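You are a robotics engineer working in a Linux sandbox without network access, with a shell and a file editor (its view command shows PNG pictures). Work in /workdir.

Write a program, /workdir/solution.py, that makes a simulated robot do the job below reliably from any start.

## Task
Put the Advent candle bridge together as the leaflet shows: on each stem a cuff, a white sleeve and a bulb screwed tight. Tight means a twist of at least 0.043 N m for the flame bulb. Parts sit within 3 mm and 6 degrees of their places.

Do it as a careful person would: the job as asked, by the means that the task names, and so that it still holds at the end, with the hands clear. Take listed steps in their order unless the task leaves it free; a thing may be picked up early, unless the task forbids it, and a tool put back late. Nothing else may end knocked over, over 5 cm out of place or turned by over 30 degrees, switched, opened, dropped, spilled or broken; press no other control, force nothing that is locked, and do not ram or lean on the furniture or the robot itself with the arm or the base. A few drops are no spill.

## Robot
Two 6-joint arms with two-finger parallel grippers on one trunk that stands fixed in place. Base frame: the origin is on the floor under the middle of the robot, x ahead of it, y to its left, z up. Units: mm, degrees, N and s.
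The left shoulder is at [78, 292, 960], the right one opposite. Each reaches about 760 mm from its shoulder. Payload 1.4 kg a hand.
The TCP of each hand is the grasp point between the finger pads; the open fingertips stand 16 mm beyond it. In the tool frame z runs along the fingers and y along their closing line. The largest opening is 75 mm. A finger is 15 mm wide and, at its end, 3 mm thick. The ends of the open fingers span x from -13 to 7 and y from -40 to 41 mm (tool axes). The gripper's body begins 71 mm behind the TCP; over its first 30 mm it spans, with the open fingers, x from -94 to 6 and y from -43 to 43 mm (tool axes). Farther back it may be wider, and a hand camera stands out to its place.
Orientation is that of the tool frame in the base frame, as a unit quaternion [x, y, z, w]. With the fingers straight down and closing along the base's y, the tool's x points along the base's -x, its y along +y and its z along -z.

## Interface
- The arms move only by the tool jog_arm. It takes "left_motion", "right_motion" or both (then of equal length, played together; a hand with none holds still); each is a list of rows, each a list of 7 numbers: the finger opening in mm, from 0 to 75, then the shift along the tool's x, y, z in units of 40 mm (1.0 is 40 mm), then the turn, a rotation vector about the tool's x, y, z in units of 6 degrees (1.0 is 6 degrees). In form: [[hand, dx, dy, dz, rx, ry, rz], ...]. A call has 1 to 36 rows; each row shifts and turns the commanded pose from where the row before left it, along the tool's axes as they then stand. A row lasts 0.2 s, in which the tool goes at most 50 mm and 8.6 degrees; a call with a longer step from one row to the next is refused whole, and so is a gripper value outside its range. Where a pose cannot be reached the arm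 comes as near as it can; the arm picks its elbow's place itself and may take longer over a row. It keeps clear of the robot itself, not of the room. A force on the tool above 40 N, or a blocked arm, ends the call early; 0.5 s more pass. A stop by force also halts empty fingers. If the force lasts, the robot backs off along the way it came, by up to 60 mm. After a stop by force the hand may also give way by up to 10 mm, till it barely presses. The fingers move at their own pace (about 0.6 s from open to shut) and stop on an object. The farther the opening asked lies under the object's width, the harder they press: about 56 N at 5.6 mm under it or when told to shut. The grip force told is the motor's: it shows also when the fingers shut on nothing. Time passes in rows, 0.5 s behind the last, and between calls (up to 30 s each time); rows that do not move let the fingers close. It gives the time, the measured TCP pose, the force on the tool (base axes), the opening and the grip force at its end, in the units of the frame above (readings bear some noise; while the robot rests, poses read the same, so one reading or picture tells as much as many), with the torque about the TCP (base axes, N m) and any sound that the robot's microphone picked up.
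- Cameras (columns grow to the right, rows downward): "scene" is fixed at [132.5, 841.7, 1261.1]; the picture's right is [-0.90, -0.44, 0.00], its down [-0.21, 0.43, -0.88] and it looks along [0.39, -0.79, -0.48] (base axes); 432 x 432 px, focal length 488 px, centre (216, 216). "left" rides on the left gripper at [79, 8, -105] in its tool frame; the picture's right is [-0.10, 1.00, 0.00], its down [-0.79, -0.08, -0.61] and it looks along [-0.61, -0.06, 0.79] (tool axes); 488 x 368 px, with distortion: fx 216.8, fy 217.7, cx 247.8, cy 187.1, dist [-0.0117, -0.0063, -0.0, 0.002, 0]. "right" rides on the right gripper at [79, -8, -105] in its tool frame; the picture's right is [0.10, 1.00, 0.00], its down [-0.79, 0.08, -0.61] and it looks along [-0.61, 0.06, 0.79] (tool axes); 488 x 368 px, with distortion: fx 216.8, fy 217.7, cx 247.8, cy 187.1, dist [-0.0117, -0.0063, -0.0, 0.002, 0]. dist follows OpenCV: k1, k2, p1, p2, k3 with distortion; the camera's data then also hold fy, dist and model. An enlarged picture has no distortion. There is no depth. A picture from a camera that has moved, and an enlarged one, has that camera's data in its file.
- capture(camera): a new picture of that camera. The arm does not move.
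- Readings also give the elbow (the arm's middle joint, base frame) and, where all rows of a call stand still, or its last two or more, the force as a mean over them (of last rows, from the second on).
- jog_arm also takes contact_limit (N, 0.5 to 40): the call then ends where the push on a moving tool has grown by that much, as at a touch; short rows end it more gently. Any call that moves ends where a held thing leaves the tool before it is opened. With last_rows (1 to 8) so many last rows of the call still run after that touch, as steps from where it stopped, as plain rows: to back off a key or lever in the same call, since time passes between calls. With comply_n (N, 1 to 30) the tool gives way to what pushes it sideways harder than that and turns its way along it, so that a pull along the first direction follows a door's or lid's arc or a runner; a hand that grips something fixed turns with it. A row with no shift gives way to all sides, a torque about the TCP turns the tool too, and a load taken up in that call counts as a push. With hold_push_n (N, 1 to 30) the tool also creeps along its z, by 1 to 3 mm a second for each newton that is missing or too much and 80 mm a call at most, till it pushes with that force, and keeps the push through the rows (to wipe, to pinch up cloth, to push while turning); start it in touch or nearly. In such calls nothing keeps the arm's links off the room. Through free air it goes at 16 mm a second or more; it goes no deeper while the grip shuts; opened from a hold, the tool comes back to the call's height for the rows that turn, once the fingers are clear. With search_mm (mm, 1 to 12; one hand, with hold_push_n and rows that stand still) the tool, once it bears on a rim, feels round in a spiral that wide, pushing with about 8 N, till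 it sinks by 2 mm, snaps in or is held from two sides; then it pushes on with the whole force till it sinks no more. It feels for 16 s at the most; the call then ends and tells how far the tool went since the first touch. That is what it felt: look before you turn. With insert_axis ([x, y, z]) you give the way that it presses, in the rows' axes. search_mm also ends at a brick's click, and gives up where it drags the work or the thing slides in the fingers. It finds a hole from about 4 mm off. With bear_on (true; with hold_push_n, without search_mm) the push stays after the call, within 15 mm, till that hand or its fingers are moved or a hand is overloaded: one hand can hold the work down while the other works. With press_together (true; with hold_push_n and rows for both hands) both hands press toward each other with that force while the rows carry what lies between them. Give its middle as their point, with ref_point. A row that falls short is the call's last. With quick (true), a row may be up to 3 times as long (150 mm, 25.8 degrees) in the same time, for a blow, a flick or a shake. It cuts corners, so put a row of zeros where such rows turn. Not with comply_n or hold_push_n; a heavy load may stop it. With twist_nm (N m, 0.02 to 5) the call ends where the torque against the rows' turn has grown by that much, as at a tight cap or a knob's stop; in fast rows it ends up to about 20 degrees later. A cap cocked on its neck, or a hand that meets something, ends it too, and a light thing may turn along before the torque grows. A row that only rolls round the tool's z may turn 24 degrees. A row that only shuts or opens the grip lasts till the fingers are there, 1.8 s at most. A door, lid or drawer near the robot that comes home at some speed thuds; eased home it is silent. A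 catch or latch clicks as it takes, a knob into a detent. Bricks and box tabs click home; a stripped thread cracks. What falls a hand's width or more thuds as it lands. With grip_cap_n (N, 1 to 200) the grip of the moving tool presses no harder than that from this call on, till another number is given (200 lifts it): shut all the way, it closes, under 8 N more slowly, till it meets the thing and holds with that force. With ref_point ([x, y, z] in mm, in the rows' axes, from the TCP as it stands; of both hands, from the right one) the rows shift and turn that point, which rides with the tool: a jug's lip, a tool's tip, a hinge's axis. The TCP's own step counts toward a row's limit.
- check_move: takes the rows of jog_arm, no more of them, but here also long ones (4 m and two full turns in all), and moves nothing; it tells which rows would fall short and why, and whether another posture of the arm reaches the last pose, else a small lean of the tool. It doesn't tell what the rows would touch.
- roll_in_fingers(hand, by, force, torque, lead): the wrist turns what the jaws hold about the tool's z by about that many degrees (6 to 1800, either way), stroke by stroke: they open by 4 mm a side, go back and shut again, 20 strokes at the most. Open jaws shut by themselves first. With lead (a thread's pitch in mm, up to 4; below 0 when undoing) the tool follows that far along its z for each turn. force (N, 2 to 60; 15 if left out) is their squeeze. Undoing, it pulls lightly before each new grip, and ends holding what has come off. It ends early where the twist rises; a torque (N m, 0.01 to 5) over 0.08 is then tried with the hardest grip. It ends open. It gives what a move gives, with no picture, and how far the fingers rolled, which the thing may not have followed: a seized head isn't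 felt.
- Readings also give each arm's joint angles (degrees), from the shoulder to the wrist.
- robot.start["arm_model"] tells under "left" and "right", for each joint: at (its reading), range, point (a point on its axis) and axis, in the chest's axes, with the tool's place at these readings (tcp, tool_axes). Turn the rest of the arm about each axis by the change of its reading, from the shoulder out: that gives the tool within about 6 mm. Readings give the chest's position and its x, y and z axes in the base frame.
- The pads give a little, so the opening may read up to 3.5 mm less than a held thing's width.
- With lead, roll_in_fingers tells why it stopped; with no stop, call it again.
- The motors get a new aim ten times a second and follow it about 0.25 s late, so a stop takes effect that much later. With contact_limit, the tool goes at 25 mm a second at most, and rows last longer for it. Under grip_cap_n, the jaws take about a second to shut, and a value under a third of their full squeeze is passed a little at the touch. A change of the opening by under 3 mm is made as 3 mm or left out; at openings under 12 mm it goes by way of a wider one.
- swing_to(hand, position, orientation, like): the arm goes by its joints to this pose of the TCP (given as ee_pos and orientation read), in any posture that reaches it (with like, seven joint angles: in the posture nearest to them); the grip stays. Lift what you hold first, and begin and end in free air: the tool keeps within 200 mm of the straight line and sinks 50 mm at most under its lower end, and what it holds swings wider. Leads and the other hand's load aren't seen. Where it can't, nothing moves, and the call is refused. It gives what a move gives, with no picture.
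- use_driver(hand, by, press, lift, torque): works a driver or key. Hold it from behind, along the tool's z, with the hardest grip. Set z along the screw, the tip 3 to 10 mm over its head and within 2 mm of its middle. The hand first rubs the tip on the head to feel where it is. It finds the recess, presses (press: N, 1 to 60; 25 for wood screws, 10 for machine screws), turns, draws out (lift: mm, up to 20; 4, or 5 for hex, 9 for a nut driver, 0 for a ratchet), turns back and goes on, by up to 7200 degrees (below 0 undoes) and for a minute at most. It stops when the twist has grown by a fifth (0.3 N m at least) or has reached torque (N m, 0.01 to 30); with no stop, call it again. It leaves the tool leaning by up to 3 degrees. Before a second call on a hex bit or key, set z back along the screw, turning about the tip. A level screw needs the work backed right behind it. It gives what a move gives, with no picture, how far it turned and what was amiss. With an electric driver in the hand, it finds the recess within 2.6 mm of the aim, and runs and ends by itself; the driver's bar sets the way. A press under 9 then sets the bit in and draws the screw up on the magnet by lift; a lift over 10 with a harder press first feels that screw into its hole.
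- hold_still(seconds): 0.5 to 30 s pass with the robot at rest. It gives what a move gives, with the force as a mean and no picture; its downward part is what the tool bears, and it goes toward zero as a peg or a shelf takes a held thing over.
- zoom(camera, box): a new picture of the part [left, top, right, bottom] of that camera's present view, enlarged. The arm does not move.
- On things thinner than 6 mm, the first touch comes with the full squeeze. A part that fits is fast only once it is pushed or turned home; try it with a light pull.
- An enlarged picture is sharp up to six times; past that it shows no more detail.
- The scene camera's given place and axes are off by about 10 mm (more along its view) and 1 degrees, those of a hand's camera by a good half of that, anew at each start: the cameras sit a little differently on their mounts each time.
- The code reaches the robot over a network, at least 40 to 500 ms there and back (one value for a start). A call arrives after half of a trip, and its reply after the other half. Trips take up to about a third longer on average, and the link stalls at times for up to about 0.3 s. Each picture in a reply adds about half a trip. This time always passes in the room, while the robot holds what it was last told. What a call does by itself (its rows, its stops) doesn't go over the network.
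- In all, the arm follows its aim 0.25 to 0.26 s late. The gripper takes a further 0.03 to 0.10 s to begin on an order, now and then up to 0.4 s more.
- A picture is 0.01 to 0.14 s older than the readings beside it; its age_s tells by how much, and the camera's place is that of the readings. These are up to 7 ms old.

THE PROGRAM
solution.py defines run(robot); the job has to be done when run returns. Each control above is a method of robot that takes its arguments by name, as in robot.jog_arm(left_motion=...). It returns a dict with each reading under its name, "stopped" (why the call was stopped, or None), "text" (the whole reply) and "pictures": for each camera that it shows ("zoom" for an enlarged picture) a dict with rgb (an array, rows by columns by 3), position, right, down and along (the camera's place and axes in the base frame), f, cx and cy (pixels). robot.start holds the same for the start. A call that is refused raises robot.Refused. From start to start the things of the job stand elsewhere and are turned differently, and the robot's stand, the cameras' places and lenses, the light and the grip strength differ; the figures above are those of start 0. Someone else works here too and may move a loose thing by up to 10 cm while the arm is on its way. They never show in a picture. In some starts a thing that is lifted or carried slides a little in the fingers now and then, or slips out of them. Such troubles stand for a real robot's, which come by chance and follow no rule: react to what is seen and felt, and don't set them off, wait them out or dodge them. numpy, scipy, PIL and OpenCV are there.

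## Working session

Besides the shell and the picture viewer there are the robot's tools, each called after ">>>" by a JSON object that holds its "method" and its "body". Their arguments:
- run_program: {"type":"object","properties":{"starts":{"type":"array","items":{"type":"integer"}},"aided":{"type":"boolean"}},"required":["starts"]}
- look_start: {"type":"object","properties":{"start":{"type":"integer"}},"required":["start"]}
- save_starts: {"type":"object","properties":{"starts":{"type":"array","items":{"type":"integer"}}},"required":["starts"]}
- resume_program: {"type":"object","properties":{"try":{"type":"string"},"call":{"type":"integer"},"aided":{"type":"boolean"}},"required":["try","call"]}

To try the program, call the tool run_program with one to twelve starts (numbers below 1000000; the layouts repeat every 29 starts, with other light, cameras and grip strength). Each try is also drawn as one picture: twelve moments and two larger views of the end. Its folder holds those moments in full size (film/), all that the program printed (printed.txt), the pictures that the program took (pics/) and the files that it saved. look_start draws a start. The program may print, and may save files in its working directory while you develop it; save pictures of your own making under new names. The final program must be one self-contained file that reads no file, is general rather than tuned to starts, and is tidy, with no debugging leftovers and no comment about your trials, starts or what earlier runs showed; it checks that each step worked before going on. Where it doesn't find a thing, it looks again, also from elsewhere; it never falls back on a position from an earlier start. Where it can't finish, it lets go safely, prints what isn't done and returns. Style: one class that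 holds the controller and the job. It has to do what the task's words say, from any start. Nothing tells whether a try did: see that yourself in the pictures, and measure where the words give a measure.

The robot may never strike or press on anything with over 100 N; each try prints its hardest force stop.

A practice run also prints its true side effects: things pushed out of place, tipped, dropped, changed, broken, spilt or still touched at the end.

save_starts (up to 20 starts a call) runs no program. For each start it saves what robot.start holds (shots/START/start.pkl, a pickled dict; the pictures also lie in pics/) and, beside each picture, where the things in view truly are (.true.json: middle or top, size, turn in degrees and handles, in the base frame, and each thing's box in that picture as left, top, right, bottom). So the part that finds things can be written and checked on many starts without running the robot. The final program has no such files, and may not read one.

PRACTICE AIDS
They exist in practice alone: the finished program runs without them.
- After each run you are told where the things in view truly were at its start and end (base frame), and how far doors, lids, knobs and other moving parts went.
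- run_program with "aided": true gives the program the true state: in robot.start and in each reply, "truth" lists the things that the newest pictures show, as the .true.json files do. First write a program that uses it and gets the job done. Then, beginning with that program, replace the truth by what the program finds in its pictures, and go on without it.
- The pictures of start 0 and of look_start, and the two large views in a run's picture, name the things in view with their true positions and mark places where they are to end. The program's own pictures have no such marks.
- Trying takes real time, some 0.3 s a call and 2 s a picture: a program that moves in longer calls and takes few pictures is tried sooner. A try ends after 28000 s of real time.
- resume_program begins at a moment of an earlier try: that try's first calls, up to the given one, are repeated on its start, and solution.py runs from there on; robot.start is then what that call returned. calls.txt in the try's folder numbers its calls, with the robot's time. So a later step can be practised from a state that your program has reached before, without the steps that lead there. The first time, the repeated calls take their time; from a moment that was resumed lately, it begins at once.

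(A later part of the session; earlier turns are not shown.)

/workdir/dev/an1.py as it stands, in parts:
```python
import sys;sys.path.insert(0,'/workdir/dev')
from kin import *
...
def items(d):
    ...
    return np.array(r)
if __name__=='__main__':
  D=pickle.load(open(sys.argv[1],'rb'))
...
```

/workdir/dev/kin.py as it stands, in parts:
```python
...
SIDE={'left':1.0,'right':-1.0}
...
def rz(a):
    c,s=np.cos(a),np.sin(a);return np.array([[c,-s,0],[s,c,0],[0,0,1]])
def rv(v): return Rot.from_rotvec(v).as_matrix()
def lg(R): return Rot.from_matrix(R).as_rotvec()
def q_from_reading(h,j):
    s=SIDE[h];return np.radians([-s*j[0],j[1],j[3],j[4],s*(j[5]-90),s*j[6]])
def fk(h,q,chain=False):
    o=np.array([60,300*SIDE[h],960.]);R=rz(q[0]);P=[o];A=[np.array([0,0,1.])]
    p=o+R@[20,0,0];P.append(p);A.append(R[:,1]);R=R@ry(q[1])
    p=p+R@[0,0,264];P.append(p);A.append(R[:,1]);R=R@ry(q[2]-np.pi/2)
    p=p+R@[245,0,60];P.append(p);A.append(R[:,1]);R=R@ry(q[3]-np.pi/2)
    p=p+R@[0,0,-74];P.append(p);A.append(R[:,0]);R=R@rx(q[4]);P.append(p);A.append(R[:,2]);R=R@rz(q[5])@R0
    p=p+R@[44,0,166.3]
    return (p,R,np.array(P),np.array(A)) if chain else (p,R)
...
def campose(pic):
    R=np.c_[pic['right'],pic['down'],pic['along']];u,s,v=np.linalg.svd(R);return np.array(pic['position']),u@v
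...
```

```bash
cd /workdir; cat > dev/vis0.py <<'E'
import numpy as np, cv2
from scipy.ndimage import gaussian_filter1d
from kin import *
def unit(v): return v/np.linalg.norm(v,axis=-1,keepdims=True)
def project(pic,C):
    x=C[:,0]/C[:,2];y=C[:,1]/C[:,2]
    if 'dist' in pic:
        k1,k2,p1,p2,k3=pic['dist'];r2=np.minimum(x*x+y*y,3);g=1+k1*r2+k2*r2*r2
        x,y=x*g+2*p1*x*y+p2*(r2+2*x*x),y*g+p1*(r2+2*y*y)+2*p2*x*y
    return np.c_[pic['f']*x+pic['cx']-.5,pic.get('fy',pic['f'])*y+pic['cy']-.5]
def block(size,at,rnd=0.): return dict(half=np.array(size,float)/2,at=np.array(at,float),rnd=rnd)
def lathe(prof,at=(0,0,0),holes=()): return dict(prof=np.array(prof,float),at=np.array(at,float),holes=holes)
def contour(s,eye,step=3.,counts=None):
    """points, tangents, outward normals, silhouette flag, keep flag (fixed count so shapes can be varied)"""
    e=eye-s['at'];X=[];T=[];N=[];S=[];K=[]
    if 'half' in s:
        h=s['half'];r=s['rnd']
        for k in range(3):
            i,j=(k+1)%3,(k+2)%3;n=max(2,int(round(2*s.get('h0',h)[k]/step)));t=((np.arange(n)+.5)/n*2-1)*(h[k]-r-.5)
            for a in(-1,1):
                for b in(-1,1):
                    fi,fj=a*e[i]>h[i],b*e[j]>h[j]
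                    c=np.zeros(3);c[i]=a*(h[i]-r);c[j]=b*(h[j]-r);m=np.zeros(3);m[i]=a;m[j]=b
                    if fi!=fj:
                        v=c-e;w=np.zeros(3);w[i]=-v[j];w[j]=v[i];m=w*np.sign(w@m)
                    m=unit(m);P=np.tile(c+r*m,(n,1));P[:,k]=t
                    X.append(P);T.append(np.tile(np.eye(3)[k],(n,1)));N.append(np.tile(m,(n,1)));S.append(np.full(n,fi!=fj));K.append(np.full(n,fi or fj))
    else:
        pr=s['prof'];p0=s.get('p0',pr);full=np.vstack([[0,pr[0,1]],pr,[0,pr[-1,1]]]);d=np.diff(full,axis=0);fn=unit(np.c_[d[:,1],-d[:,0]])
        for i,(r,z) in enumerate(pr):
            n=max(12,int(2*np.pi*p0[i,0]/step));t=(np.arange(n)+.5)*2*np.pi/n;u=np.c_[np.cos(t),np.sin(t),0*t];P=u*r+[0,0,z]
            na,nb=[u*fn[k,0]+[0,0,fn[k,1]] for k in(i,i+1)];fa,fb=((e-P)*na).sum(1)>0,((e-P)*nb).sum(1)>0
            X.append(P);T.append(np.c_[-u[:,1],u[:,0],0*t]);N.append(unit(na+nb));S.append(fa!=fb);K.append((fa!=fb)|(fa&(fn[i]@fn[i+1]<.8)))
        rho,phi=np.hypot(e[0],e[1]),np.arctan2(e[1],e[0])
        for i in range(len(pr)-1):
            nr,nz=fn[i+1];c=(pr[i]@fn[i+1]-nz*e[2])/(nr*rho+1e-9);n=max(1,int(np.linalg.norm(p0[i+1]-p0[i])/step));w=((np.arange(n)+.5)/n)[:,None];q=pr[i]*(1-w)+pr[i+1]*w
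            for sg in(-1,1):
                t=phi+sg*np.arccos(np.clip(c,-1,1));u=np.array([np.cos(t),np.sin(t),0])
                X.append(q[:,:1]*u+q[:,1:]*[0,0,1]);T.append(np.tile(unit(u*d[i+1,0]+[0,0,d[i+1,1]]),(n,1)));N.append(np.tile(u*nr+[0,0,nz],(n,1)));S.append(np.ones(n,bool));K.append(np.full(n,abs(c)<1))
        for r,z,sg in s['holes']:
            n=20;t=(np.arange(n)+.5)*2*np.pi/n;u=np.c_[np.cos(t),np.sin(t),0*t]
            X.append(u*r+[0,0,z]);T.append(np.c_[-u[:,1],u[:,0],0*t]);N.append(-u);S.append(np.zeros(n,bool));K.append(np.full(n,sg*(e[2]-z)>0))
    return np.vstack(X)+s['at'],np.vstack(T),np.vstack(N),np.concatenate(S),np.concatenate(K)
def planes(s):
    if 'pl' not in s:
        if 'half' in s: n=np.vstack([np.eye(3),-np.eye(3)]);d=np.tile(s['half'],2)
        else:
            pr=s['prof'];g=np.diff(pr,axis=0);fn=unit(np.c_[g[:,1],-g[:,0]]);t=np.arange(16)*np.pi/8
            n=np.vstack([np.c_[a*np.cos(t),a*np.sin(t),b+0*t] for a,b in fn]+[[[0,0,-1],[0,0,1]]]);d=np.r_[np.repeat((fn*pr[:-1]).sum(1),16),-pr[0,1],pr[-1,1]]
        s['pl']=(n,d+n@s['at'])
    return s['pl']
def hidden(s,eye,X,grow=0.):
    n,d=planes(s);a=n@eye-d-grow;b=(X-eye)@n.T
    with np.errstate(divide='ignore',invalid='ignore'): t=-a/b
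    lo=np.where(b<0,t,0).max(1);hi=np.where(b>=0,t,1).min(1)
    return np.maximum(lo,0)<np.minimum(hi,1)
def outline(bodies,pc,Rc,pic,step=3.,mask=None):
    """bodies: list of (solids,p,R) in the world; returns list per body of index arrays of visible samples"""
    out=[]
    for bi,(sol,p,R) in enumerate(bodies):
        eye=R.T@(pc-p);parts=[contour(s,eye,step) for s in sol];own=np.concatenate([np.full(len(c[0]),i) for i,c in enumerate(parts)])
        X,T,N,S,K=[np.concatenate([c[k] for c in parts]) for k in range(5)]
        X=X@R.T+p;T=T@R.T;N=N@R.T;C=(X-pc)@Rc;K=K&(C[:,2]>10)&(np.hypot(C[:,0],C[:,1])<1.7*C[:,2]);C[~K]=[0,0,1];uv=project(pic,C);h,w=pic['rgb'].shape[:2]
        K&=(uv[:,0]>3)&(uv[:,0]<w-4)&(uv[:,1]>3)&(uv[:,1]<h-4)
        if mask is not None:
            i=np.flatnonzero(K);K[i]=~mask[uv[i,1].astype(int),uv[i,0].astype(int)]
        for bj,(s2,p2,R2) in enumerate(bodies):
            for si,s in enumerate(s2):
                i=np.flatnonzero(K&((own!=si)|(bi!=bj)))
                if len(i): K[i]=~hidden(s,R2.T@(pc-p2),(X[i]+.15*N[i]-p2)@R2,-.05)
        i=np.flatnonzero(K);uv=uv[i];t=unit(project(pic,(X[i]+.1*T[i]-pc)@Rc)-uv);n=np.c_[-t[:,1],t[:,0]];n*=np.where(((project(pic,(X[i]+.1*N[i]-pc)@Rc)-uv)*n).sum(1)<0,-1,1)[:,None]
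        out.append(dict(i=i,X=X[i],uv=uv,n=n,sil=S[i],own=own[i]))
    return out
def prep(pic):
    if 'img' not in pic: pic['img']=pic['rgb'].astype(np.float32)
    return pic['img']
def profiles(img,uv,n,reach):
    s=np.arange(-reach-2,reach+2.01,.5);t=np.c_[-n[:,1],n[:,0]];acc=0
    for o in(-1,0,1):
        P=(uv[:,None]+s[None,:,None]*n[:,None]+o*t[:,None]).astype(np.float32)
        acc=acc+cv2.remap(img,P[...,0],P[...,1],cv2.INTER_LINEAR,borderMode=cv2.BORDER_REPLICATE)
    return s,acc/3
def edges(img,uv,n,reach,k=3):
    s,P=profiles(img,uv,n,reach);G=np.linalg.norm(gaussian_filter1d(P,1.6,axis=1,order=1,mode='nearest'),axis=2)*2
    a,b,c=G[:,3:-5],G[:,4:-4],G[:,5:-3];pk=np.where((b>a)&(b>=c),b,0);j=np.argsort(-pk,axis=1)[:,:k];r=np.arange(len(uv))[:,None]
    a,b,c,m=a[r,j],b[r,j],c[r,j],pk[r,j]
    return s[4:-4][j]+np.clip(.25*(a-c)/np.minimum(a-2*b+c,-1e-6),-.5,.5),m
def draw(pic,outs,scale=2,name=None):
    a=cv2.resize((255*(pic['rgb']/255.)**.8).astype(np.uint8),None,fx=scale,fy=scale,interpolation=cv2.INTER_CUBIC)
    for o in outs:
        for u,s in zip(o['uv'],o['sil']):
            cv2.circle(a,tuple(np.round((u+.5)*scale-.5).astype(int).tolist()),0 if scale<2 else 1,(0,255,255) if s else(255,0,255),-1)
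    if name: cv2.imwrite(name,a[...,::-1])
    return a
def base_shape(W=30,h0=15,h1=35,h2=55,h3=75,L1=150,L2=90,L3=30,L0=162,W0=40,top=155,rs=7.2,rk=7.3,hk=11,rnd=1.5,sp=60,rh=5.2):
    S=[block((2*L0,2*W0,h0),(0,0,h0/2),rnd),block((2*L1,2*W,h1-h0),(0,0,(h0+h1)/2),rnd),block((2*L2,2*W,h2-h1),(0,0,(h1+h2)/2),rnd),block((2*L3,2*W,h3-h2),(0,0,(h2+h3)/2),rnd)]
    for s,h in zip(S,[(162,40,7),(150,30,10),(90,30,10),(30,30,10)]): s['h0']=np.array(h)
    for k in range(-2,3):
        z=(h3,h2,h1)[abs(k)];t=top-(h3-z)
        S.append(lathe([(rs,z),(rs,t-hk)],(sp*k,0,0)));S[-1]['p0']=np.array([(7,0),(7,69.)])
        S.append(lathe([(rk,t-hk),(rk,t)],(sp*k,0,0),[(rh,t,1)]));S[-1]['p0']=np.array([(7,0),(7,11.)])
    return S
def finger_mask(pic,grow=3):
    g=cv2.GaussianBlur(pic['rgb'].max(2),(0,0),1)<45
    g=cv2.morphologyEx(g.astype(np.uint8),cv2.MORPH_OPEN,np.ones((5,5),np.uint8))
    n,l=cv2.connectedComponents(g);ids=np.unique(l[-3,150:330]);m=np.isin(l,ids[ids>0])
    return cv2.dilate(m.astype(np.uint8),np.ones((2*grow+1,)*2,np.uint8))>0
def fit_cam(pic,bodies,pc,Rc,mask=None,sched=(10,6,4,2.5,2,2),step=3.,prior=(15,5)):
    img=prep(pic);p0,R0_=pc.copy(),Rc.copy()
    for reach in sched:
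        o=outline(bodies,pc,Rc,pic,step,mask);X,uv,n,sil=[np.concatenate([b[k] for b in o]) for k in('X','uv','n','sil')]
        if len(X)<20: return pc,Rc,o,0,0,None
        d,m=edges(img,uv,n,reach);J=[]
        for k in range(6):
            x=np.zeros(6);x[k]=.01;J.append(((project(pic,(X-pc-x[:3])@(rv(np.radians(x[3:]))@Rc))-uv)*n).sum(1)/.01)
        J=np.array(J).T;x=np.zeros(6);x0=np.r_[pc-p0,np.degrees(lg(Rc@R0_.T))];Pm=np.diag(np.repeat(1/np.array(prior,float)**2,3))
        for sg in np.array([.6,.45,.3,.25])*reach:
            r=d-(J@x)[:,None];w=m/(m+12)*np.exp(-.5*(r/sg)**2);w=w/(w.sum(1,keepdims=True)+.15)*np.where(sil,1,.5)[:,None]
            W=w.sum(1)/sg**2;H=J.T@(J*W[:,None])*.2;x=np.linalg.solve(H+Pm,J.T@((w*d).sum(1)/sg**2)*.2-Pm@x0)
        pc=pc+x[:3];Rc=rv(np.radians(x[3:]))@Rc
    return pc,Rc,outline(bodies,pc,Rc,pic,step,mask),float(np.mean(((abs(r)<.8)&(m>5)).any(1)[sil])),int(sil.sum()),H
def coarse(pic,bodies,pc,Rc,mask=None,span=30):
    img=cv2.GaussianBlur(prep(pic),(0,0),1.5);gx=cv2.Sobel(img,cv2.CV_32F,1,0)/8;gy=cv2.Sobel(img,cv2.CV_32F,0,1)/8
    o=outline(bodies,pc,Rc,pic,4,mask);X,uv,n,sil=[np.concatenate([b[k] for b in o]) for k in('X','uv','n','sil')]
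    X,n=X[sil],n[sil];k=np.random.default_rng(0).permutation(len(X))[:250];X,n=X[k],n[k];h,w=img.shape[:2];best=(-1,None)
    a=np.degrees(span/217);g=np.arange(-a,a,.5*217/pic['f'])
    if len(X)<20: return Rc
    for c in(-4,-2,0,2,4):
        Rs=Rot.from_rotvec(np.radians([(u,v,c) for u in g for v in g])).as_matrix();C=np.einsum('nj,kji->kni',(X-pc)@Rc,Rs)
        U=np.round(project(pic,C.reshape(-1,3))).astype(int);u,v=U[:,0].clip(0,w-1).reshape(len(Rs),-1),U[:,1].clip(0,h-1).reshape(len(Rs),-1)
        G=np.linalg.norm(gx[v,u]*n[None,:,:1]+gy[v,u]*n[None,:,1:],axis=2);T=np.linalg.norm(gy[v,u]*n[None,:,:1]-gx[v,u]*n[None,:,1:],axis=2)
        sc=(np.maximum(G-T,0)/(G+6)).mean(1);j=sc.argmax()
        if sc[j]>best[0]: best=(sc[j],Rc@Rs[j])
    return best[1]
E
cat > tmp/f.py <<'E'
import sys;sys.path.insert(0,'/workdir/dev')
from vis0 import *
import pickle
from scipy.optimize import least_squares
np.set_printoptions(precision=2,suppress=True,linewidth=200)
D=pickle.load(open('/workdir/runs/006_start0/data.pkl','rb'))
pics=[D[i]['pic'] for i in (0,1,3,4,6,7,9,10)]
D4=[]
import json
from PIL import Image
for n in('003','004'):
    p=json.load(open(f'/workdir/runs/004_start0/pics/{n}_zoom.json'));p['rgb']=np.array(Image.open(f'/workdir/runs/004_start0/pics/{n}_zoom.png').convert('RGB'));pics.append(p)
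par=dict(W=29,h0=16,h1=35,h2=55,h3=75,L1=150,L2=90,L3=30,rs=7.2,rk=7.3,hk=11,rnd=1.2,L0=162,W0=40,top=155,rh=5.2)
pb,Rb=np.array([470,3,740.]),rz(np.radians(171))
cams=[];masks=[]
for i,pic in enumerate(pics):
    pc,Rc=campose(pic);mask=finger_mask(pic) if i<8 else None;B=[(base_shape(**par),pb,Rb)]
    if i<8 and i%2: 
        p0,R0_=campose(pics[i-1]);pc=pc+cams[-1][0]-p0;Rc=cams[-1][1]@R0_.T@Rc
    else: Rc=coarse(pic,B,pc,Rc,mask,30 if i<8 else 5)
    pc,Rc,o,q,n,H=fit_cam(pic,B,pc,Rc,mask,(14,10,8,6,4,3,2,2));cams.append((pc,Rc));masks.append(mask);print(i,q,n)
names=list(par)
for it in range(4):
    B=[(base_shape(**par),pb,Rb)];obs=[]
    for pic,(pc,Rc),mask in zip(pics,cams,masks):
        o=outline(B,pc,Rc,pic,3,mask)[0];d,m=edges(prep(pic),o['uv'],o['n'],3 if it<2 else 2,1);k=(m[:,0]>6)
        obs.append((o['i'][k],(o['uv']+o['n']*d)[k],o['n'][k],np.where(o['sil'][k],1,.4)))
    def f(x):
        S=base_shape(**dict(zip(names,x)));r=[]
        for j,(pic,(pc,Rc),(i,u,n,w)) in enumerate(zip(pics,cams,obs)):
            y=x[len(names)+6*j:][:6];p=pc+y[:3];R=rv(np.radians(y[3:]))@Rc;eye=Rb.T@(p-pb)
            X=np.vstack([contour(s,eye,3)[0] for s in S])[i]@Rb.T+pb
            r.append(((project(pic,(X-p)@R)-u)*n).sum(1)*w)
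        return np.concatenate(r)
    s=least_squares(f,np.r_[[par[k] for k in names],np.zeros(6*len(pics))],loss='cauchy',f_scale=.4,max_nfev=6)
    par=dict(zip(names,s.x));print({k:round(float(v),2) for k,v in par.items()},np.median(abs(s.fun)))
    cams=[(pc+y[:3],rv(np.radians(y[3:]))@Rc) for (pc,Rc),y in zip(cams,s.x[len(names):].reshape(-1,6))]
for pic,(pc,Rc) in zip(pics,cams):
    p0,R0_=campose(pic);print(pc-p0,np.degrees(lg(Rc@R0_.T)))
B=[(base_shape(**par),pb,Rb)]
ims=[draw(pics[i],outline(B,*cams[i],pics[i],3,masks[i]))[:736,:864] for i in(3,5,7,8)]
cv2.imwrite('/workdir/tmp/a.png',np.vstack([np.hstack(ims[:2]),np.hstack(ims[2:])])[...,::-1])
E
time python3 tmp/f.py
```

```text
0 0.4724025974025974 616
1 0.4651898734177215 632
2 0.6418269230769231 832
3 0.4508670520231214 692
4 0.6257175660160735 871
5 0.5415224913494809 578
6 0.6264591439688716 771
7 0.5402597402597402 770
8 0.4509582863585118 887
9 0.5304054054054054 296
{'W': 28.68, 'h0': 17.1, 'h1': 34.5, 'h2': 53.78, 'h3': 73.11, 'L1': 149.32, 'L2': 89.46, 'L3': 29.68, 'rs': 7.64, 'rk': 7.51, 'hk': 10.75, 'rnd': 1.16, 'L0': 159.95, 'W0': 38.01, 'top': 154.03, 'rh': 4.98} 0.33549011211102153
{'W': 28.49, 'h0': 14.74, 'h1': 31.87, 'h2': 51.31, 'h3': 70.66, 'L1': 149.7, 'L2': 89.69, 'L3': 29.65, 'rs': 7.59, 'rk': 7.52, 'hk': 10.96, 'rnd': 0.44, 'L0': 157.08, 'W0': 37.85, 'top': 152.6, 'rh': 4.99} 0.2546954120354843
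{'W': 28.54, 'h0': 13.18, 'h1': 30.33, 'h2': 49.78, 'h3': 69.25, 'L1': 149.75, 'L2': 89.75, 'L3': 29.65, 'rs': 7.61, 'rk': 7.51, 'hk': 10.92, 'rnd': 0.63, 'L0': 156.68, 'W0': 37.82, 'top': 151.31, 'rh': 4.93} 0.21193877963569058
{'W': 28.59, 'h0': 12.73, 'h1': 29.96, 'h2': 49.44, 'h3': 68.95, 'L1': 149.86, 'L2': 89.85, 'L3': 29.7, 'rs': 7.6, 'rk': 7.53, 'hk': 10.92, 'rnd': 0.78, 'L0': 156.77, 'W0': 37.77, 'top': 151.08, 'rh': 4.94} 0.20194518917567328
[ 15.92 -14.65  -2.15] [ 2.93  1.67 -1.3 ]
[ 13.85  -6.71 -11.13] [ 1.01  1.33 -1.13]
[  8.57 -14.83  -5.5 ] [ 1.47  0.73 -1.37]
[  8.26 -13.87  -6.91] [ 1.15  0.65 -1.27]
[  7.93 -14.52  -3.22] [ 1.4   0.44 -1.22]
[  7.88 -14.11  -4.41] [ 1.16  0.41 -1.2 ]
[ 13.02  -8.23 -10.96] [ 1.38  1.28 -1.23]
[ 13.27  -6.86 -11.99] [ 1.06  1.29 -1.29]
[ 10.36 -27.38  -2.77] [ 1.51  0.14 -0.73]
[ 16.01 -51.47  39.82] [ 4.27  1.18 -0.53]
real	0m57.493s
user	1m0.044s
sys	0m0.559s
```

View /workdir/tmp/a.png

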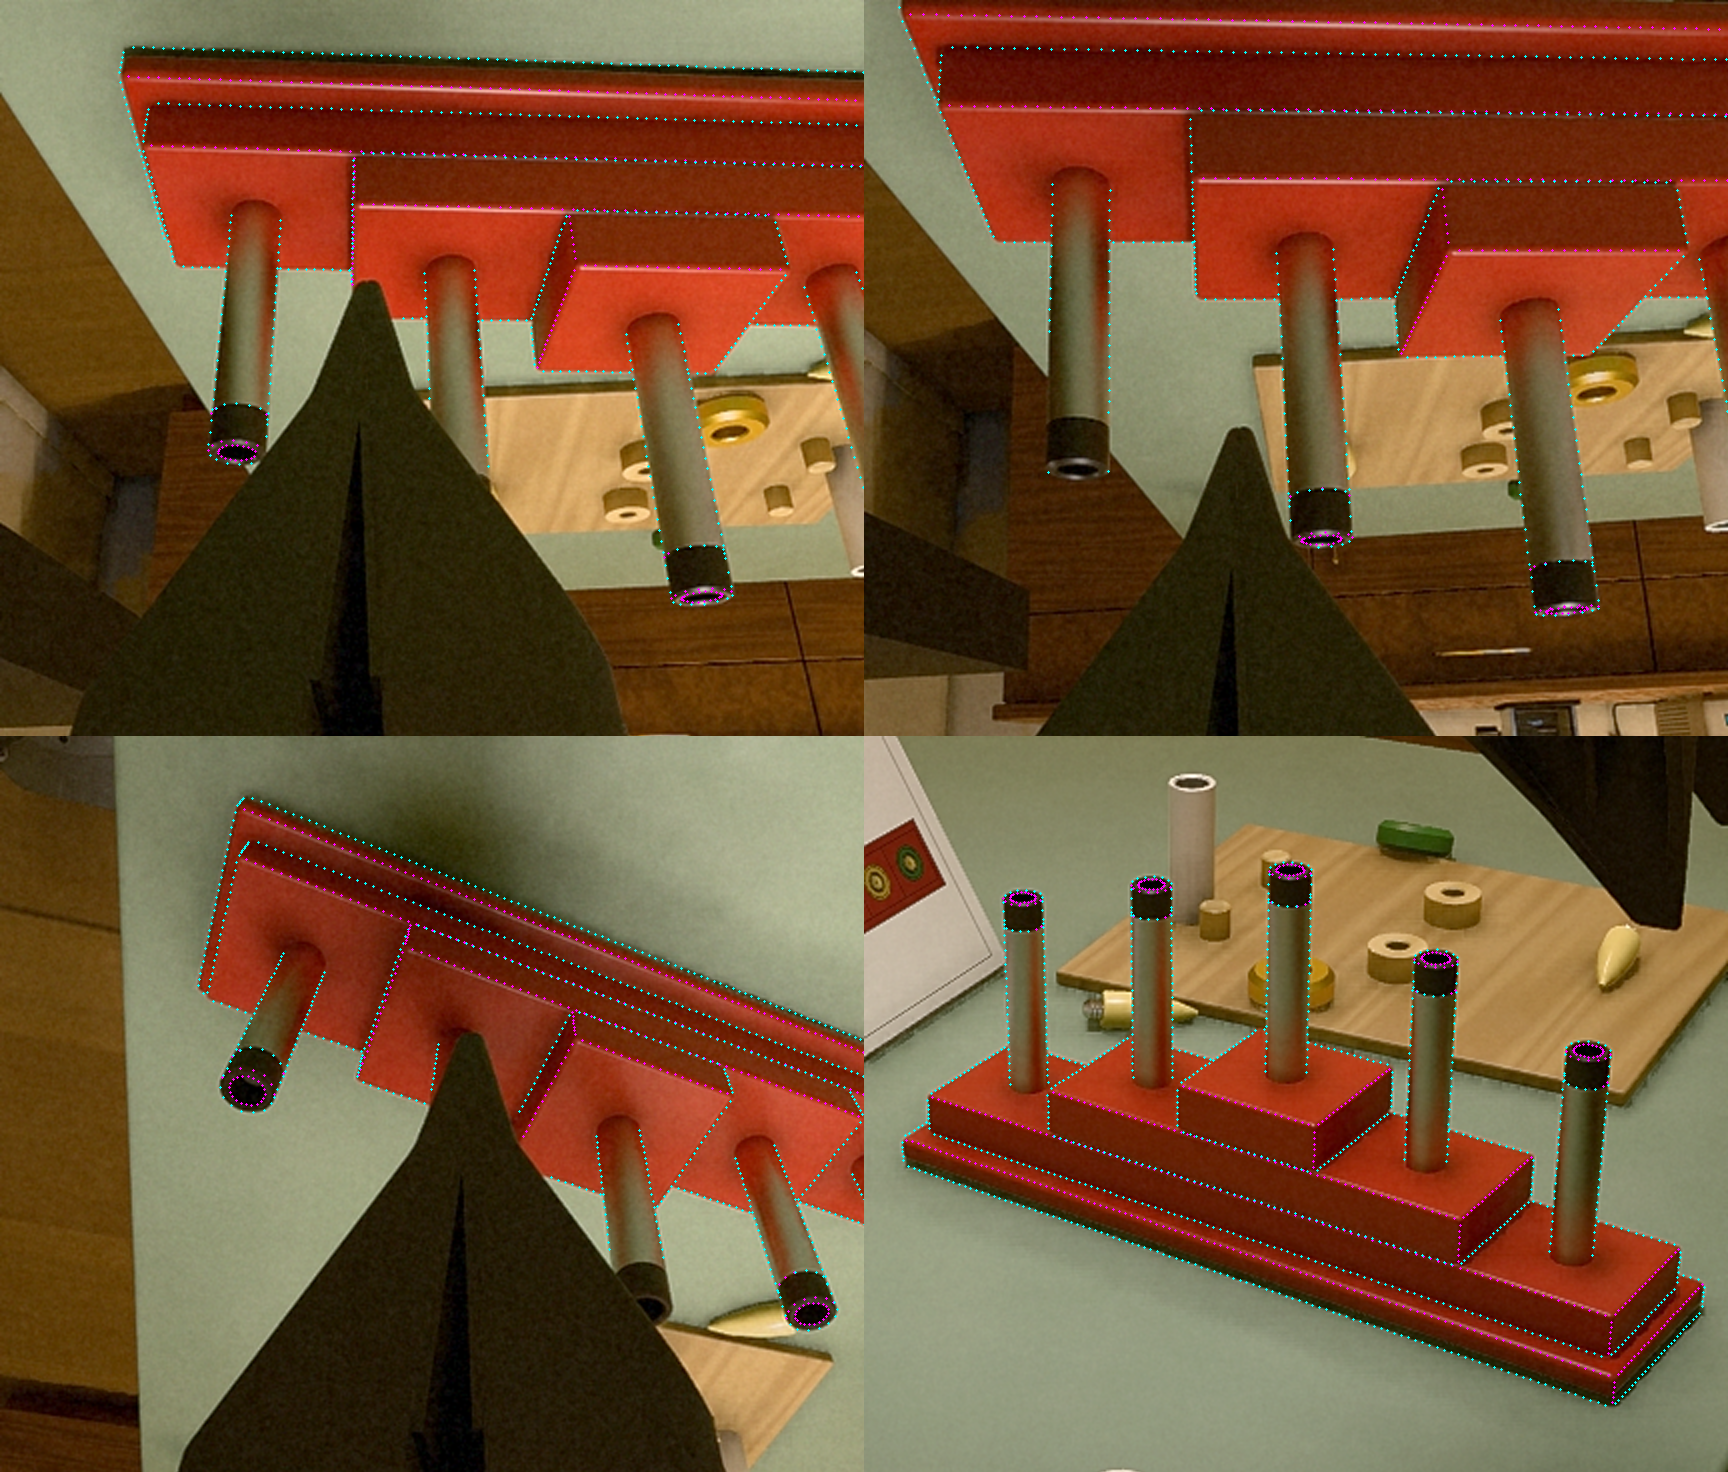

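```bash
cd /workdir; sed -i 's/^par=dict(.*/par=dict(W=29.6,h0=12,h1=31,h2=51,h3=71,L1=155,L2=93,L3=31,rs=7.8,rk=7.8,hk=11,rnd=1.,L0=162,W0=39.5,rh=5.2)/; s/k=(m\[:,0\]>6)/k=(m[:,0]>6)\&(o["X"][:,2]>743)/; s/for i in (0,1,3,4,6,7,9,10)\]/for i in (0,1,3,4,6,7,9,10)]/; s/for n in(.003.,.004.)/for n in("003",)/' tmp/f.py; sed -i 's/sp=60/sp=62/' dev/vis0.py
cat >> tmp/f.py <<'E'
def ortho(pic,pc,Rc,x0,x1,y0,y1,z,s=2):
    X,Y=np.meshgrid(np.arange(x0,x1,1/s),np.arange(y0,y1,1/s),indexing='ij');U=project(pic,(np.c_[X.ravel(),Y.ravel(),z+0*X.ravel()]-pc)@Rc).astype(np.float32).reshape(*X.shape,2)
    return cv2.remap(pic['rgb'],U[...,0],U[...,1],cv2.INTER_CUBIC)
D=pickle.load(open('/workdir/runs/005_start0/data.pkl','rb'))
cuff=[lathe([(17,-7),(20,-4),(20,4),(17,7)],holes=[(8.5,7,1)])];sleeve=[lathe([(11,-35),(11,35)],holes=[(8.7,35,1)])]
B+=[(cuff if 'cuff' in t['name'] else sleeve,np.array(t['centre']),np.eye(3)) for t in D[0]['truth'] if t['tilt']==0 and 'base' not in t['name']]
out=[]
for i,box in((2,(300,660,200,520)),(11,(300,660,-440,-120))):
    pic=D[i]['pic'];pc,Rc=campose(pic);mask=finger_mask(pic);Rc=coarse(pic,B,pc,Rc,mask);pc,Rc,o,q,n,H=fit_cam(pic,B,pc,Rc,mask);print(q,n,pc-campose(pic)[0])
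    out.append(np.vstack([ortho(pic,pc,Rc,*box,748),ortho(pic,pc,Rc,*box,762)]))
cv2.imwrite('/workdir/tmp/a.png',np.hstack(out)[...,::-1])
E
time python3 tmp/f.py
```

```text
0 0.8655737704918033 610
1 0.7717041800643086 622
2 0.8431845597104946 829
3 0.7901591895803184 691
4 0.8710433763188745 853
5 0.8259325044404974 563
6 0.8111979166666666 768
7 0.7349081364829396 762
8 0.7335600907029478 882
{'W': 29.43, 'h0': 12.68, 'h1': 30.23, 'h2': 50.26, 'h3': 70.31, 'L1': 154.62, 'L2': 92.63, 'L3': 30.59, 'rs': 7.83, 'rk': 7.76, 'hk': 11.31, 'rnd': 0.42, 'L0': 161.34, 'W0': 39.46, 'rh': 5.19} 0.1796455968174594
{'W': 29.44, 'h0': 12.67, 'h1': 30.16, 'h2': 50.19, 'h3': 70.24, 'L1': 154.6, 'L2': 92.62, 'L3': 30.58, 'rs': 7.83, 'rk': 7.73, 'hk': 11.39, 'rnd': 0.41, 'L0': 161.29, 'W0': 39.45, 'rh': 5.32} 0.18151094250504549
{'W': 29.47, 'h0': 12.74, 'h1': 30.17, 'h2': 50.2, 'h3': 70.27, 'L1': 154.58, 'L2': 92.63, 'L3': 30.57, 'rs': 7.83, 'rk': 7.74, 'hk': 11.36, 'rnd': 0.46, 'L0': 161.31, 'W0': 39.46, 'rh': 5.29} 0.16681656768701314
{'W': 29.47, 'h0': 12.75, 'h1': 30.17, 'h2': 50.21, 'h3': 70.28, 'L1': 154.58, 'L2': 92.63, 'L3': 30.56, 'rs': 7.83, 'rk': 7.74, 'hk': 11.35, 'rnd': 0.47, 'L0': 161.31, 'W0': 39.45, 'rh': 5.27} 0.16556209930337273
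[ 8.72  1.01 -3.71] [ 0.68  1.18 -0.94]
[ 9.65  0.3  -2.28] [ 0.91  1.27 -1.07]
[ 6.24 -6.74 -1.07] [ 1.09  0.7  -1.27]
[ 6.53 -6.33 -1.5 ] [ 1.03  0.7  -1.33]
[ 5.78 -6.85  0.58] [ 1.05  0.42 -1.14]
[ 5.97 -6.54  0.06] [ 0.98  0.42 -1.18]
[ 9.49 -0.84 -3.73] [ 0.83  1.16 -1.08]
[10.02 -1.21 -3.08] [ 0.98  1.19 -1.2 ]
[-1.88 -1.07 10.77] [ 1.38  0.1  -0.63]
0.8710644677661169 667 [11.79  0.45 -3.55]
0.6107445805843544 1061 [5.17 8.47 3.73]
real	1m10.094s
user	1m12.597s
sys	0m0.536s
```

View /workdir/tmp/a.png

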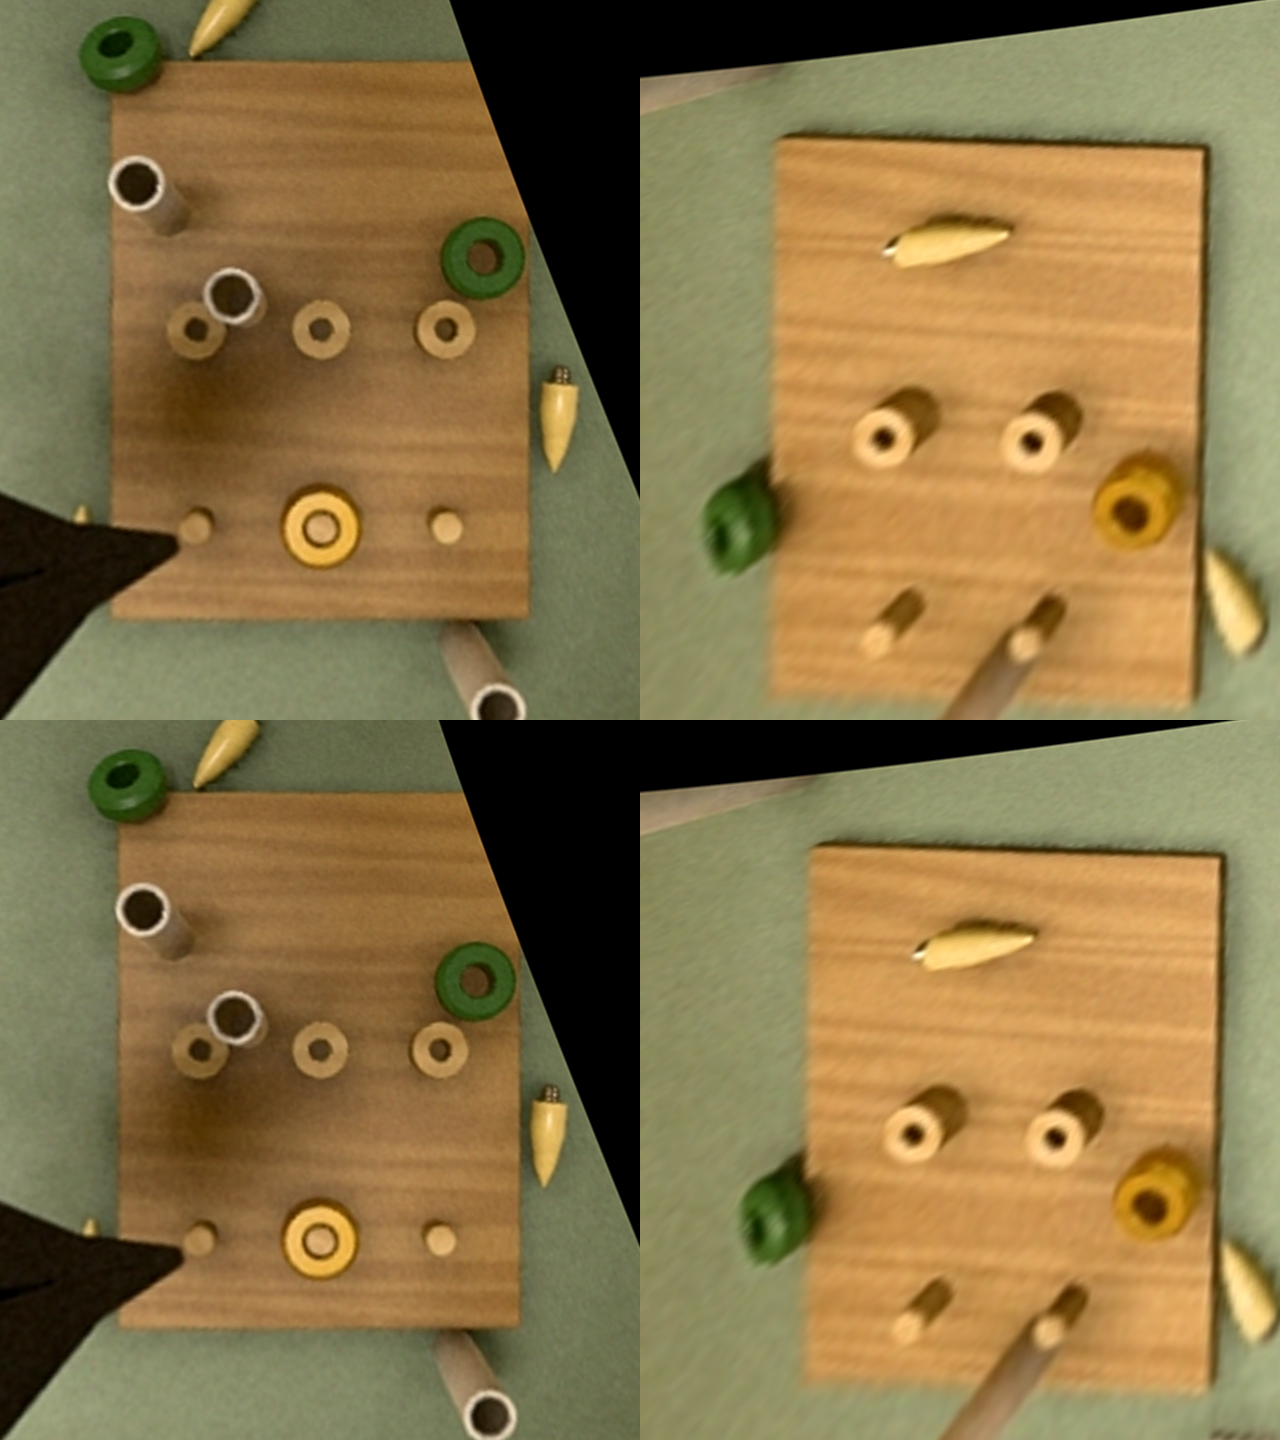

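```bash
cd /workdir
cat > dev/an2.py <<'E'
import sys;sys.path.insert(0,'/workdir/dev')
from vis0 import *
import pickle
from scipy.optimize import least_squares
np.set_printoptions(precision=2,suppress=True,linewidth=200)
par={'W': 29.47, 'h0': 12.5, 'h1': 30.1, 'h2': 50.1, 'h3': 70.1, 'L1': 154.58, 'L2': 92.63, 'L3': 30.56, 'rs': 7.83, 'rk': 7.74, 'hk': 11.35, 'rnd': 0.47, 'L0': 161.4, 'W0': 39.45, 'rh': 5.27}
def board(ys):
    S=[block((279.4,209.4,8),(0,0,4),.4)]
    for y in ys: S+=[lathe([(14,8),(14,22)],(-5,y,0),[(5.7,22,1)]),lathe([(7.5,8),(7.5,24)],(90,y,0))]
    return S
cuff=[lathe([(17,-7),(20,-4),(20,4),(17,7)],holes=[(8.5,7,1)])];sleeve=[lathe([(11,-35),(11,35)],holes=[(8.7,35,1)])]
def scene(D,x):
    B=[(base_shape(**par),np.array([470,3,740.]),rz(np.radians(171+x[6])))]
    B+=[(board([-62,0,62]),np.array([x[0],x[1],740]),rz(np.radians(x[2]))),(board([-37,37]),np.array([x[3],x[4],740]),rz(np.radians(x[5])))]
    return B+[(cuff if 'cuff' in t['name'] else sleeve,np.array(t['centre']),np.eye(3)) for t in D[0]['truth'] if t['tilt']==0 and 'base' not in t['name']]
if __name__=='__main__':
    run=sys.argv[1];D=pickle.load(open(run+'/data.pkl','rb'));x=np.array([470,360,0,508,-265,-1,0.])
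    cams=[None]*len(D)
    for it in range(3):
        B=scene(D,x);out=[];rows=[]
        for j,d in enumerate(D):
            pic=d['pic'];mask=finger_mask(pic)
            if it==0: pc,Rc=campose(pic);Rc=coarse(pic,B,pc,Rc,mask,24)
            else: pc,Rc=cams[j]
            pc,Rc,o,q,n,H=fit_cam(pic,B,pc,Rc,mask,(8,6,4,3,2) if it==0 else (3,2),4.,prior=(15,5) if it==0 else (100,50));cams[j]=(pc,Rc);out.append((pc,Rc,q,n,H))
            if q>.6:
                r=[]
                for bi in range(len(B)):
                    b=o[bi]
                    if len(b['X'])==0: continue
                    dd,m=edges(prep(pic),b['uv'],b['n'],3,1);k=(m[:,0]>6)&(b['X'][:,2]>743)&b['sil'];X=b['X'][k];r.append((bi,X,(b['uv']+b['n']*dd)[k],b['n'][k]))
                rows.append((j,r))
        A=np.eye(7)*1e-3;g=np.zeros(7)
        for j,r in rows:
            def f(y):
                pc,Rc=cams[j];p=pc+y[7:10];R=rv(np.radians(y[10:]))@Rc;e=[]
                for bi,X,u,n in r:
                    if bi<3:
                        t=[[0,0,y[6]],y[:3],y[3:6]][bi];X=(X-B[bi][1])@rz(np.radians(t[2])).T+B[bi][1]+[t[0],t[1],0]
                    e.append(((project(D[j]['pic'],(X-p)@R)-u)*n).sum(1))
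                return np.concatenate(e)
            e=f(np.zeros(13));J=np.array([(f(np.eye(13)[k]*.01)-e)/.01 for k in range(13)]).T;w=1/(1+(e/.7)**2);H=J.T@(J*w[:,None]);b=J.T@(w*e);K=H[:7,7:]@np.linalg.inv(H[7:,7:]);A+=H[:7,:7]-K@H[7:,:7];g+=b[:7]-K@b[7:]
        x-=np.linalg.solve(A,g);print(x,np.round([o[2] for o in out],2))
    pickle.dump(out,open(run+'/cams.pkl','wb'))
E
export OMP_NUM_THREADS=1 OPENBLAS_NUM_THREADS=1; time (python3 dev/an2.py runs/005_start0 > tmp/o1 & python3 dev/an2.py runs/005_start29 > tmp/o2; wait); cat tmp/o1 tmp/o2
cat > dev/an3.py <<'E'
import sys;sys.path.insert(0,'/workdir/dev')
from vis0 import *
import pickle
from scipy.optimize import least_squares
np.set_printoptions(precision=2,suppress=True,linewidth=200)
def gravity(h,q):
    p,R,P,A=fk(h,q,True);g=np.array([0,0,-9.81e-3])
    ms=[(1,(P[1]+P[2])/2,1.47),(2,(P[2]+P[3])/2,1.0),(3,P[4],.47),(4,p+R@[-44,0,-135],.4),(5,p+R@[-35,0,-85],.6)]
    return np.array([sum(np.cross(c-P[j],m*g)@A[j] for k,c,m in ms if k>=j) for j in range(6)])
for run in sys.argv[1:]:
  D=pickle.load(open(run+'/data.pkl','rb'));C=pickle.load(open(run+'/cams.pkl','rb'))
  for h in SIDE:
    rows=[]
    for d,(pc,Rc,q,n,H) in zip(D,C):
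        if d['h']!=h or q<.68 or n<300: continue
        qq=q_from_reading(h,d['read'][h+'_joint angles']);p,R=fk(h,qq);p0,R0_=campose(d['pic'])
        rows.append((qq,R.T@(p0-p),R.T@R0_,pc,Rc,gravity(h,qq),np.linalg.cholesky(np.linalg.inv(np.linalg.inv(H)+np.diag([.3**2]*3+[.05**2]*3))).T))
    cm=np.mean([r[1] for r in rows],0);Rm=Rot.from_matrix([r[2] for r in rows]).mean().as_matrix();print(run,h,len(rows),cm,Rm.round(4).tolist())
    def f(x,mode,raw=False):
        e=[]
        for q,_,_,pc,Rc,g,L in rows:
            dq=x[:6]+(x[12:18]*g if mode>0 else 0)+(x[18:24]*np.tanh(g/.05) if mode>1 else 0)
            p,R=fk(h,q+np.radians(dq))
            if mode>2: o=np.array([60,300*SIDE[h],960]);Q=rv(np.radians(np.r_[x[27:29],0]));p=o+Q@(p-o)+x[24:27];R=Q@R
            r=np.r_[p+R@(cm+x[6:9])-pc,np.degrees(lg(R@rv(np.radians(x[9:12]))@Rm@Rc.T))];e.append(r if raw else L@r)
        return np.array(e) if raw else np.r_[np.concatenate(e),x[:6]/3,x[6:9]/4,x[9:12]/.5,x[12:18]/1,x[18:24]/1,x[24:27]/5,x[27:]/1]
    for mode in range(4):
        s=least_squares(f,np.zeros(29),args=(mode,),loss='soft_l1');print(mode,'off',s.x[:6],'cam',s.x[6:12],'sag',s.x[12:18],s.x[18:24] if mode>1 else '',s.x[24:] if mode>2 else '','\n    rms',np.sqrt((f(s.x,mode,True)**2).mean(0)))
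E
python3 dev/an3.py runs/005_start0 runs/005_start29
```

```text
[ 470.02  360.23   -0.02  509.78 -264.69   -1.81   -0.17] [0.83 0.8  0.86 0.77 0.72 0.78 0.73 0.83 0.77 0.73 0.81 0.75 0.82 0.73 0.76 0.79 0.83 0.8  0.77 0.79 0.79 0.78 0.81 0.79 0.75 0.54 0.76 0.76 0.79 0.78 0.79 0.66 0.72 0.79 0.68 0.7  0.73 0.73 0.7
 0.74 0.73 0.71 0.67 0.67 0.64 0.61 0.76 0.66 0.71 0.62 0.49 0.78 0.6  0.7  0.65 0.7  0.69 0.78 0.74 0.79 0.66 0.66]
[ 470.06  360.31   -0.01  511.05 -264.74   -2.26   -0.24] [0.86 0.84 0.86 0.81 0.78 0.82 0.74 0.85 0.84 0.79 0.85 0.82 0.77 0.76 0.81 0.82 0.84 0.86 0.82 0.83 0.83 0.81 0.82 0.8  0.81 0.52 0.81 0.81 0.82 0.85 0.81 0.74 0.78 0.77 0.76 0.74 0.79 0.78 0.76
 0.79 0.77 0.79 0.69 0.79 0.74 0.71 0.81 0.75 0.75 0.78 0.52 0.85 0.72 0.76 0.79 0.74 0.75 0.76 0.72 0.75 0.65 0.71]
[ 470.09  360.33    0.    511.61 -264.82   -2.41   -0.27] [0.86 0.85 0.86 0.81 0.78 0.81 0.73 0.85 0.84 0.83 0.86 0.85 0.79 0.79 0.83 0.82 0.84 0.86 0.84 0.84 0.83 0.81 0.83 0.82 0.82 0.5  0.83 0.81 0.83 0.85 0.82 0.76 0.79 0.74 0.77 0.79 0.81 0.8  0.75
 0.79 0.81 0.83 0.76 0.84 0.76 0.74 0.78 0.81 0.74 0.84 0.55 0.86 0.81 0.8  0.8  0.72 0.81 0.77 0.75 0.73 0.61 0.73]
[ 469.99  360.2    -0.02  509.86 -264.76   -1.83   -0.18] [0.77 0.79 0.8  0.75 0.72 0.81 0.7  0.82 0.76 0.73 0.79 0.74 0.78 0.76 0.74 0.8  0.81 0.81 0.78 0.78 0.77 0.78 0.82 0.77 0.74 0.77 0.76 0.74 0.78 0.82 0.79 0.65 0.73 0.79 0.69 0.69 0.71 0.73 0.71
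 0.73 0.75 0.68 0.63 0.71 0.7  0.62 0.76 0.63 0.75 0.68 0.69 0.77 0.65 0.69 0.65 0.72 0.68 0.77 0.71 0.78 0.72 0.66]
[ 470.03  360.26   -0.01  511.1  -264.83   -2.27   -0.26] [0.81 0.83 0.8  0.8  0.78 0.82 0.71 0.84 0.82 0.8  0.84 0.81 0.74 0.74 0.79 0.82 0.82 0.85 0.84 0.82 0.82 0.8  0.84 0.77 0.8  0.81 0.8  0.8  0.83 0.86 0.81 0.73 0.78 0.78 0.76 0.76 0.79 0.79 0.77
 0.76 0.78 0.76 0.7  0.8  0.77 0.75 0.81 0.73 0.79 0.77 0.72 0.83 0.77 0.77 0.78 0.74 0.73 0.75 0.74 0.77 0.79 0.72]
[ 470.05  360.28    0.    511.62 -264.91   -2.42   -0.28] [0.83 0.82 0.8  0.8  0.77 0.8  0.71 0.84 0.84 0.84 0.83 0.82 0.77 0.77 0.81 0.83 0.82 0.85 0.85 0.82 0.83 0.82 0.85 0.8  0.8  0.81 0.82 0.79 0.83 0.87 0.81 0.73 0.78 0.76 0.78 0.78 0.8  0.8  0.75
 0.77 0.83 0.79 0.77 0.84 0.79 0.71 0.81 0.8  0.77 0.85 0.77 0.83 0.81 0.8  0.81 0.72 0.79 0.78 0.75 0.77 0.81 0.8 ]
runs/005_start0 left 30 [  78.78    7.18 -105.02] [[-0.096, -0.787, -0.6095], [0.9954, -0.0762, -0.0584], [-0.0005, -0.6123, 0.7907]]
0 off [ 0.25  0.79 -0.75  1.32 -0.17 -1.87] cam [-6.26  4.09  3.96 -0.04  0.19 -0.06] sag [0. 0. 0. 0. 0. 0.]   
    rms [0.97 1.9  1.18 0.16 0.22 0.17]
1 off [ 0.3   0.77 -4.01  1.8  -0.19 -1.91] cam [-6.12  4.19  6.93 -0.02  0.35 -0.06] sag [-0.   -0.02  0.54  0.19  1.07  0.63]   
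    rms [0.94 1.88 0.85 0.14 0.16 0.16]
2 off [ 0.29  0.72 -3.66  1.78 -0.19 -1.9 ] cam [-6.06  4.22  6.71 -0.03  0.32 -0.06] sag [-0.   -0.02  0.53 -0.17  0.48 -0.  ] [-0.    0.08 -0.27  0.13  0.09  0.16]  
    rms [0.95 1.88 0.83 0.13 0.15 0.15]
3 off [ 0.02 -0.56  0.34  1.32 -0.36 -1.6 ] cam [-4.71  3.78  3.12  0.03  0.31 -0.06] sag [-0.    0.05  0.03  0.15  0.55 -0.01] [-0.   -0.06  0.04  0.14  0.11  0.13] [ 8.08 -0.56 -2.72  0.11 -0.49] 
    rms [0.62 0.62 0.49 0.07 0.12 0.15]
runs/005_start0 right 29 [  78.62   -8.42 -103.5 ] [[0.0989, -0.7868, -0.6092], [0.9951, 0.078, 0.0607], [-0.0002, -0.6122, 0.7907]]
0 off [ 0.2   2.56 -3.39  5.04 -2.83 -2.57] cam [-8.   -1.01  5.36  0.25  0.09  0.1 ] sag [0. 0. 0. 0. 0. 0.]   
    rms [2.73 5.01 3.44 0.31 0.26 0.17]
1 off [  0.22   3.22 -11.66   5.68  -2.82  -2.58] cam [-7.52 -1.58  7.21  0.2   0.09  0.11] sag [ 0.   -0.1   1.52 -0.8   0.43  0.6 ]   
    rms [2.82 4.99 2.57 0.36 0.29 0.17]
2 off [  0.23   3.09 -10.73   5.46  -2.85  -2.61] cam [-7.51 -1.53  6.62  0.18  0.07  0.11] sag [-0.   -0.11  1.42 -1.18  0.69  0.01] [ 0.    0.25 -0.34  0.23 -0.06  0.22]  
    rms [2.67 5.09 2.5  0.38 0.29 0.17]
3 off [ 0.69  0.02 -0.97  4.52 -2.67 -3.1 ] cam [-3.61  0.14  2.6   0.21  0.07  0.06] sag [0.   0.04 0.2  0.23 1.55 0.01] [-0.    0.   -0.1   0.12 -0.01  0.21] [17.76  1.28 -2.6   0.04 -0.71] 
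    rms [0.64 1.12 0.87 0.15 0.11 0.17]
runs/005_start29 left 31 [  78.85    7.19 -104.99] [[-0.098, -0.7871, -0.609], [0.9952, -0.0777, -0.0597], [-0.0003, -0.6119, 0.7909]]
0 off [ 0.17  0.84 -0.95  1.48 -0.17 -1.54] cam [ 1.63  2.79 -4.38 -0.46 -0.42 -0.04] sag [0. 0. 0. 0. 0. 0.]   
    rms [0.83 1.93 1.14 0.16 0.2  0.16]
1 off [ 0.23  0.71 -3.67  1.84 -0.18 -1.59] cam [ 1.57  2.84 -1.92 -0.44 -0.26 -0.04] sag [ 0.   -0.01  0.47  0.23  0.97  0.49]   
    rms [0.9  1.93 0.88 0.15 0.15 0.16]
2 off [ 0.21  0.69 -3.35  1.8  -0.18 -1.56] cam [ 1.67  2.93 -2.17 -0.44 -0.29 -0.04] sag [-0.   -0.01  0.46 -0.04  0.46 -0.  ] [ 0.    0.08 -0.26  0.1   0.07  0.15]  
    rms [0.91 1.91 0.84 0.14 0.14 0.16]
3 off [-0.   -0.59  0.3   1.46 -0.34 -1.31] cam [ 2.91  2.37 -6.14 -0.41 -0.29 -0.03] sag [-0.    0.06  0.02  0.26  0.59 -0.01] [-0.   -0.06  0.03  0.1   0.09  0.07] [ 7.95 -0.78 -3.52  0.09 -0.49] 
    rms [0.67 0.7  0.48 0.08 0.11 0.15]
runs/005_start29 right 31 [  78.63   -8.4  -103.53] [[0.097, -0.7868, -0.6096], [0.9953, 0.0766, 0.0594], [-0.0, -0.6125, 0.7905]]
0 off [ 0.16  2.69 -3.31  4.89 -2.86 -2.63] cam [-2.99  3.98 -4.93 -0.23  0.58 -0.03] sag [0. 0. 0. 0. 0. 0.]   
    rms [2.71 4.92 3.51 0.29 0.23 0.17]
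1 off [  0.14   3.36 -10.46   5.48  -2.81  -2.62] cam [-2.77  3.75 -2.81 -0.24  0.54 -0.03] sag [-0.   -0.11  1.31 -0.53  0.35  1.25]   
    rms [2.77 4.87 2.51 0.35 0.26 0.18]
2 off [ 0.18  3.18 -9.76  5.31 -2.83 -2.66] cam [-2.76  3.62 -3.24 -0.27  0.54 -0.03] sag [-0.   -0.11  1.25 -0.91  0.2   0.02] [ 0.    0.25 -0.34  0.21  0.02  0.28]  
    rms [2.71 4.94 2.47 0.37 0.26 0.17]
3 off [ 0.72  0.19 -0.38  4.3  -2.58 -3.22] cam [ 1.34  5.14 -6.78 -0.22  0.62 -0.05] sag [0.   0.03 0.1  0.35 1.35 0.02] [-0.    0.02 -0.04  0.09 -0.    0.25] [17.88  0.47 -1.63 -0.03 -0.73] 
    rms [0.72 1.3  0.88 0.15 0.09 0.17]
real	0m45.668s
user	1m28.197s
sys	0m1.873s
```

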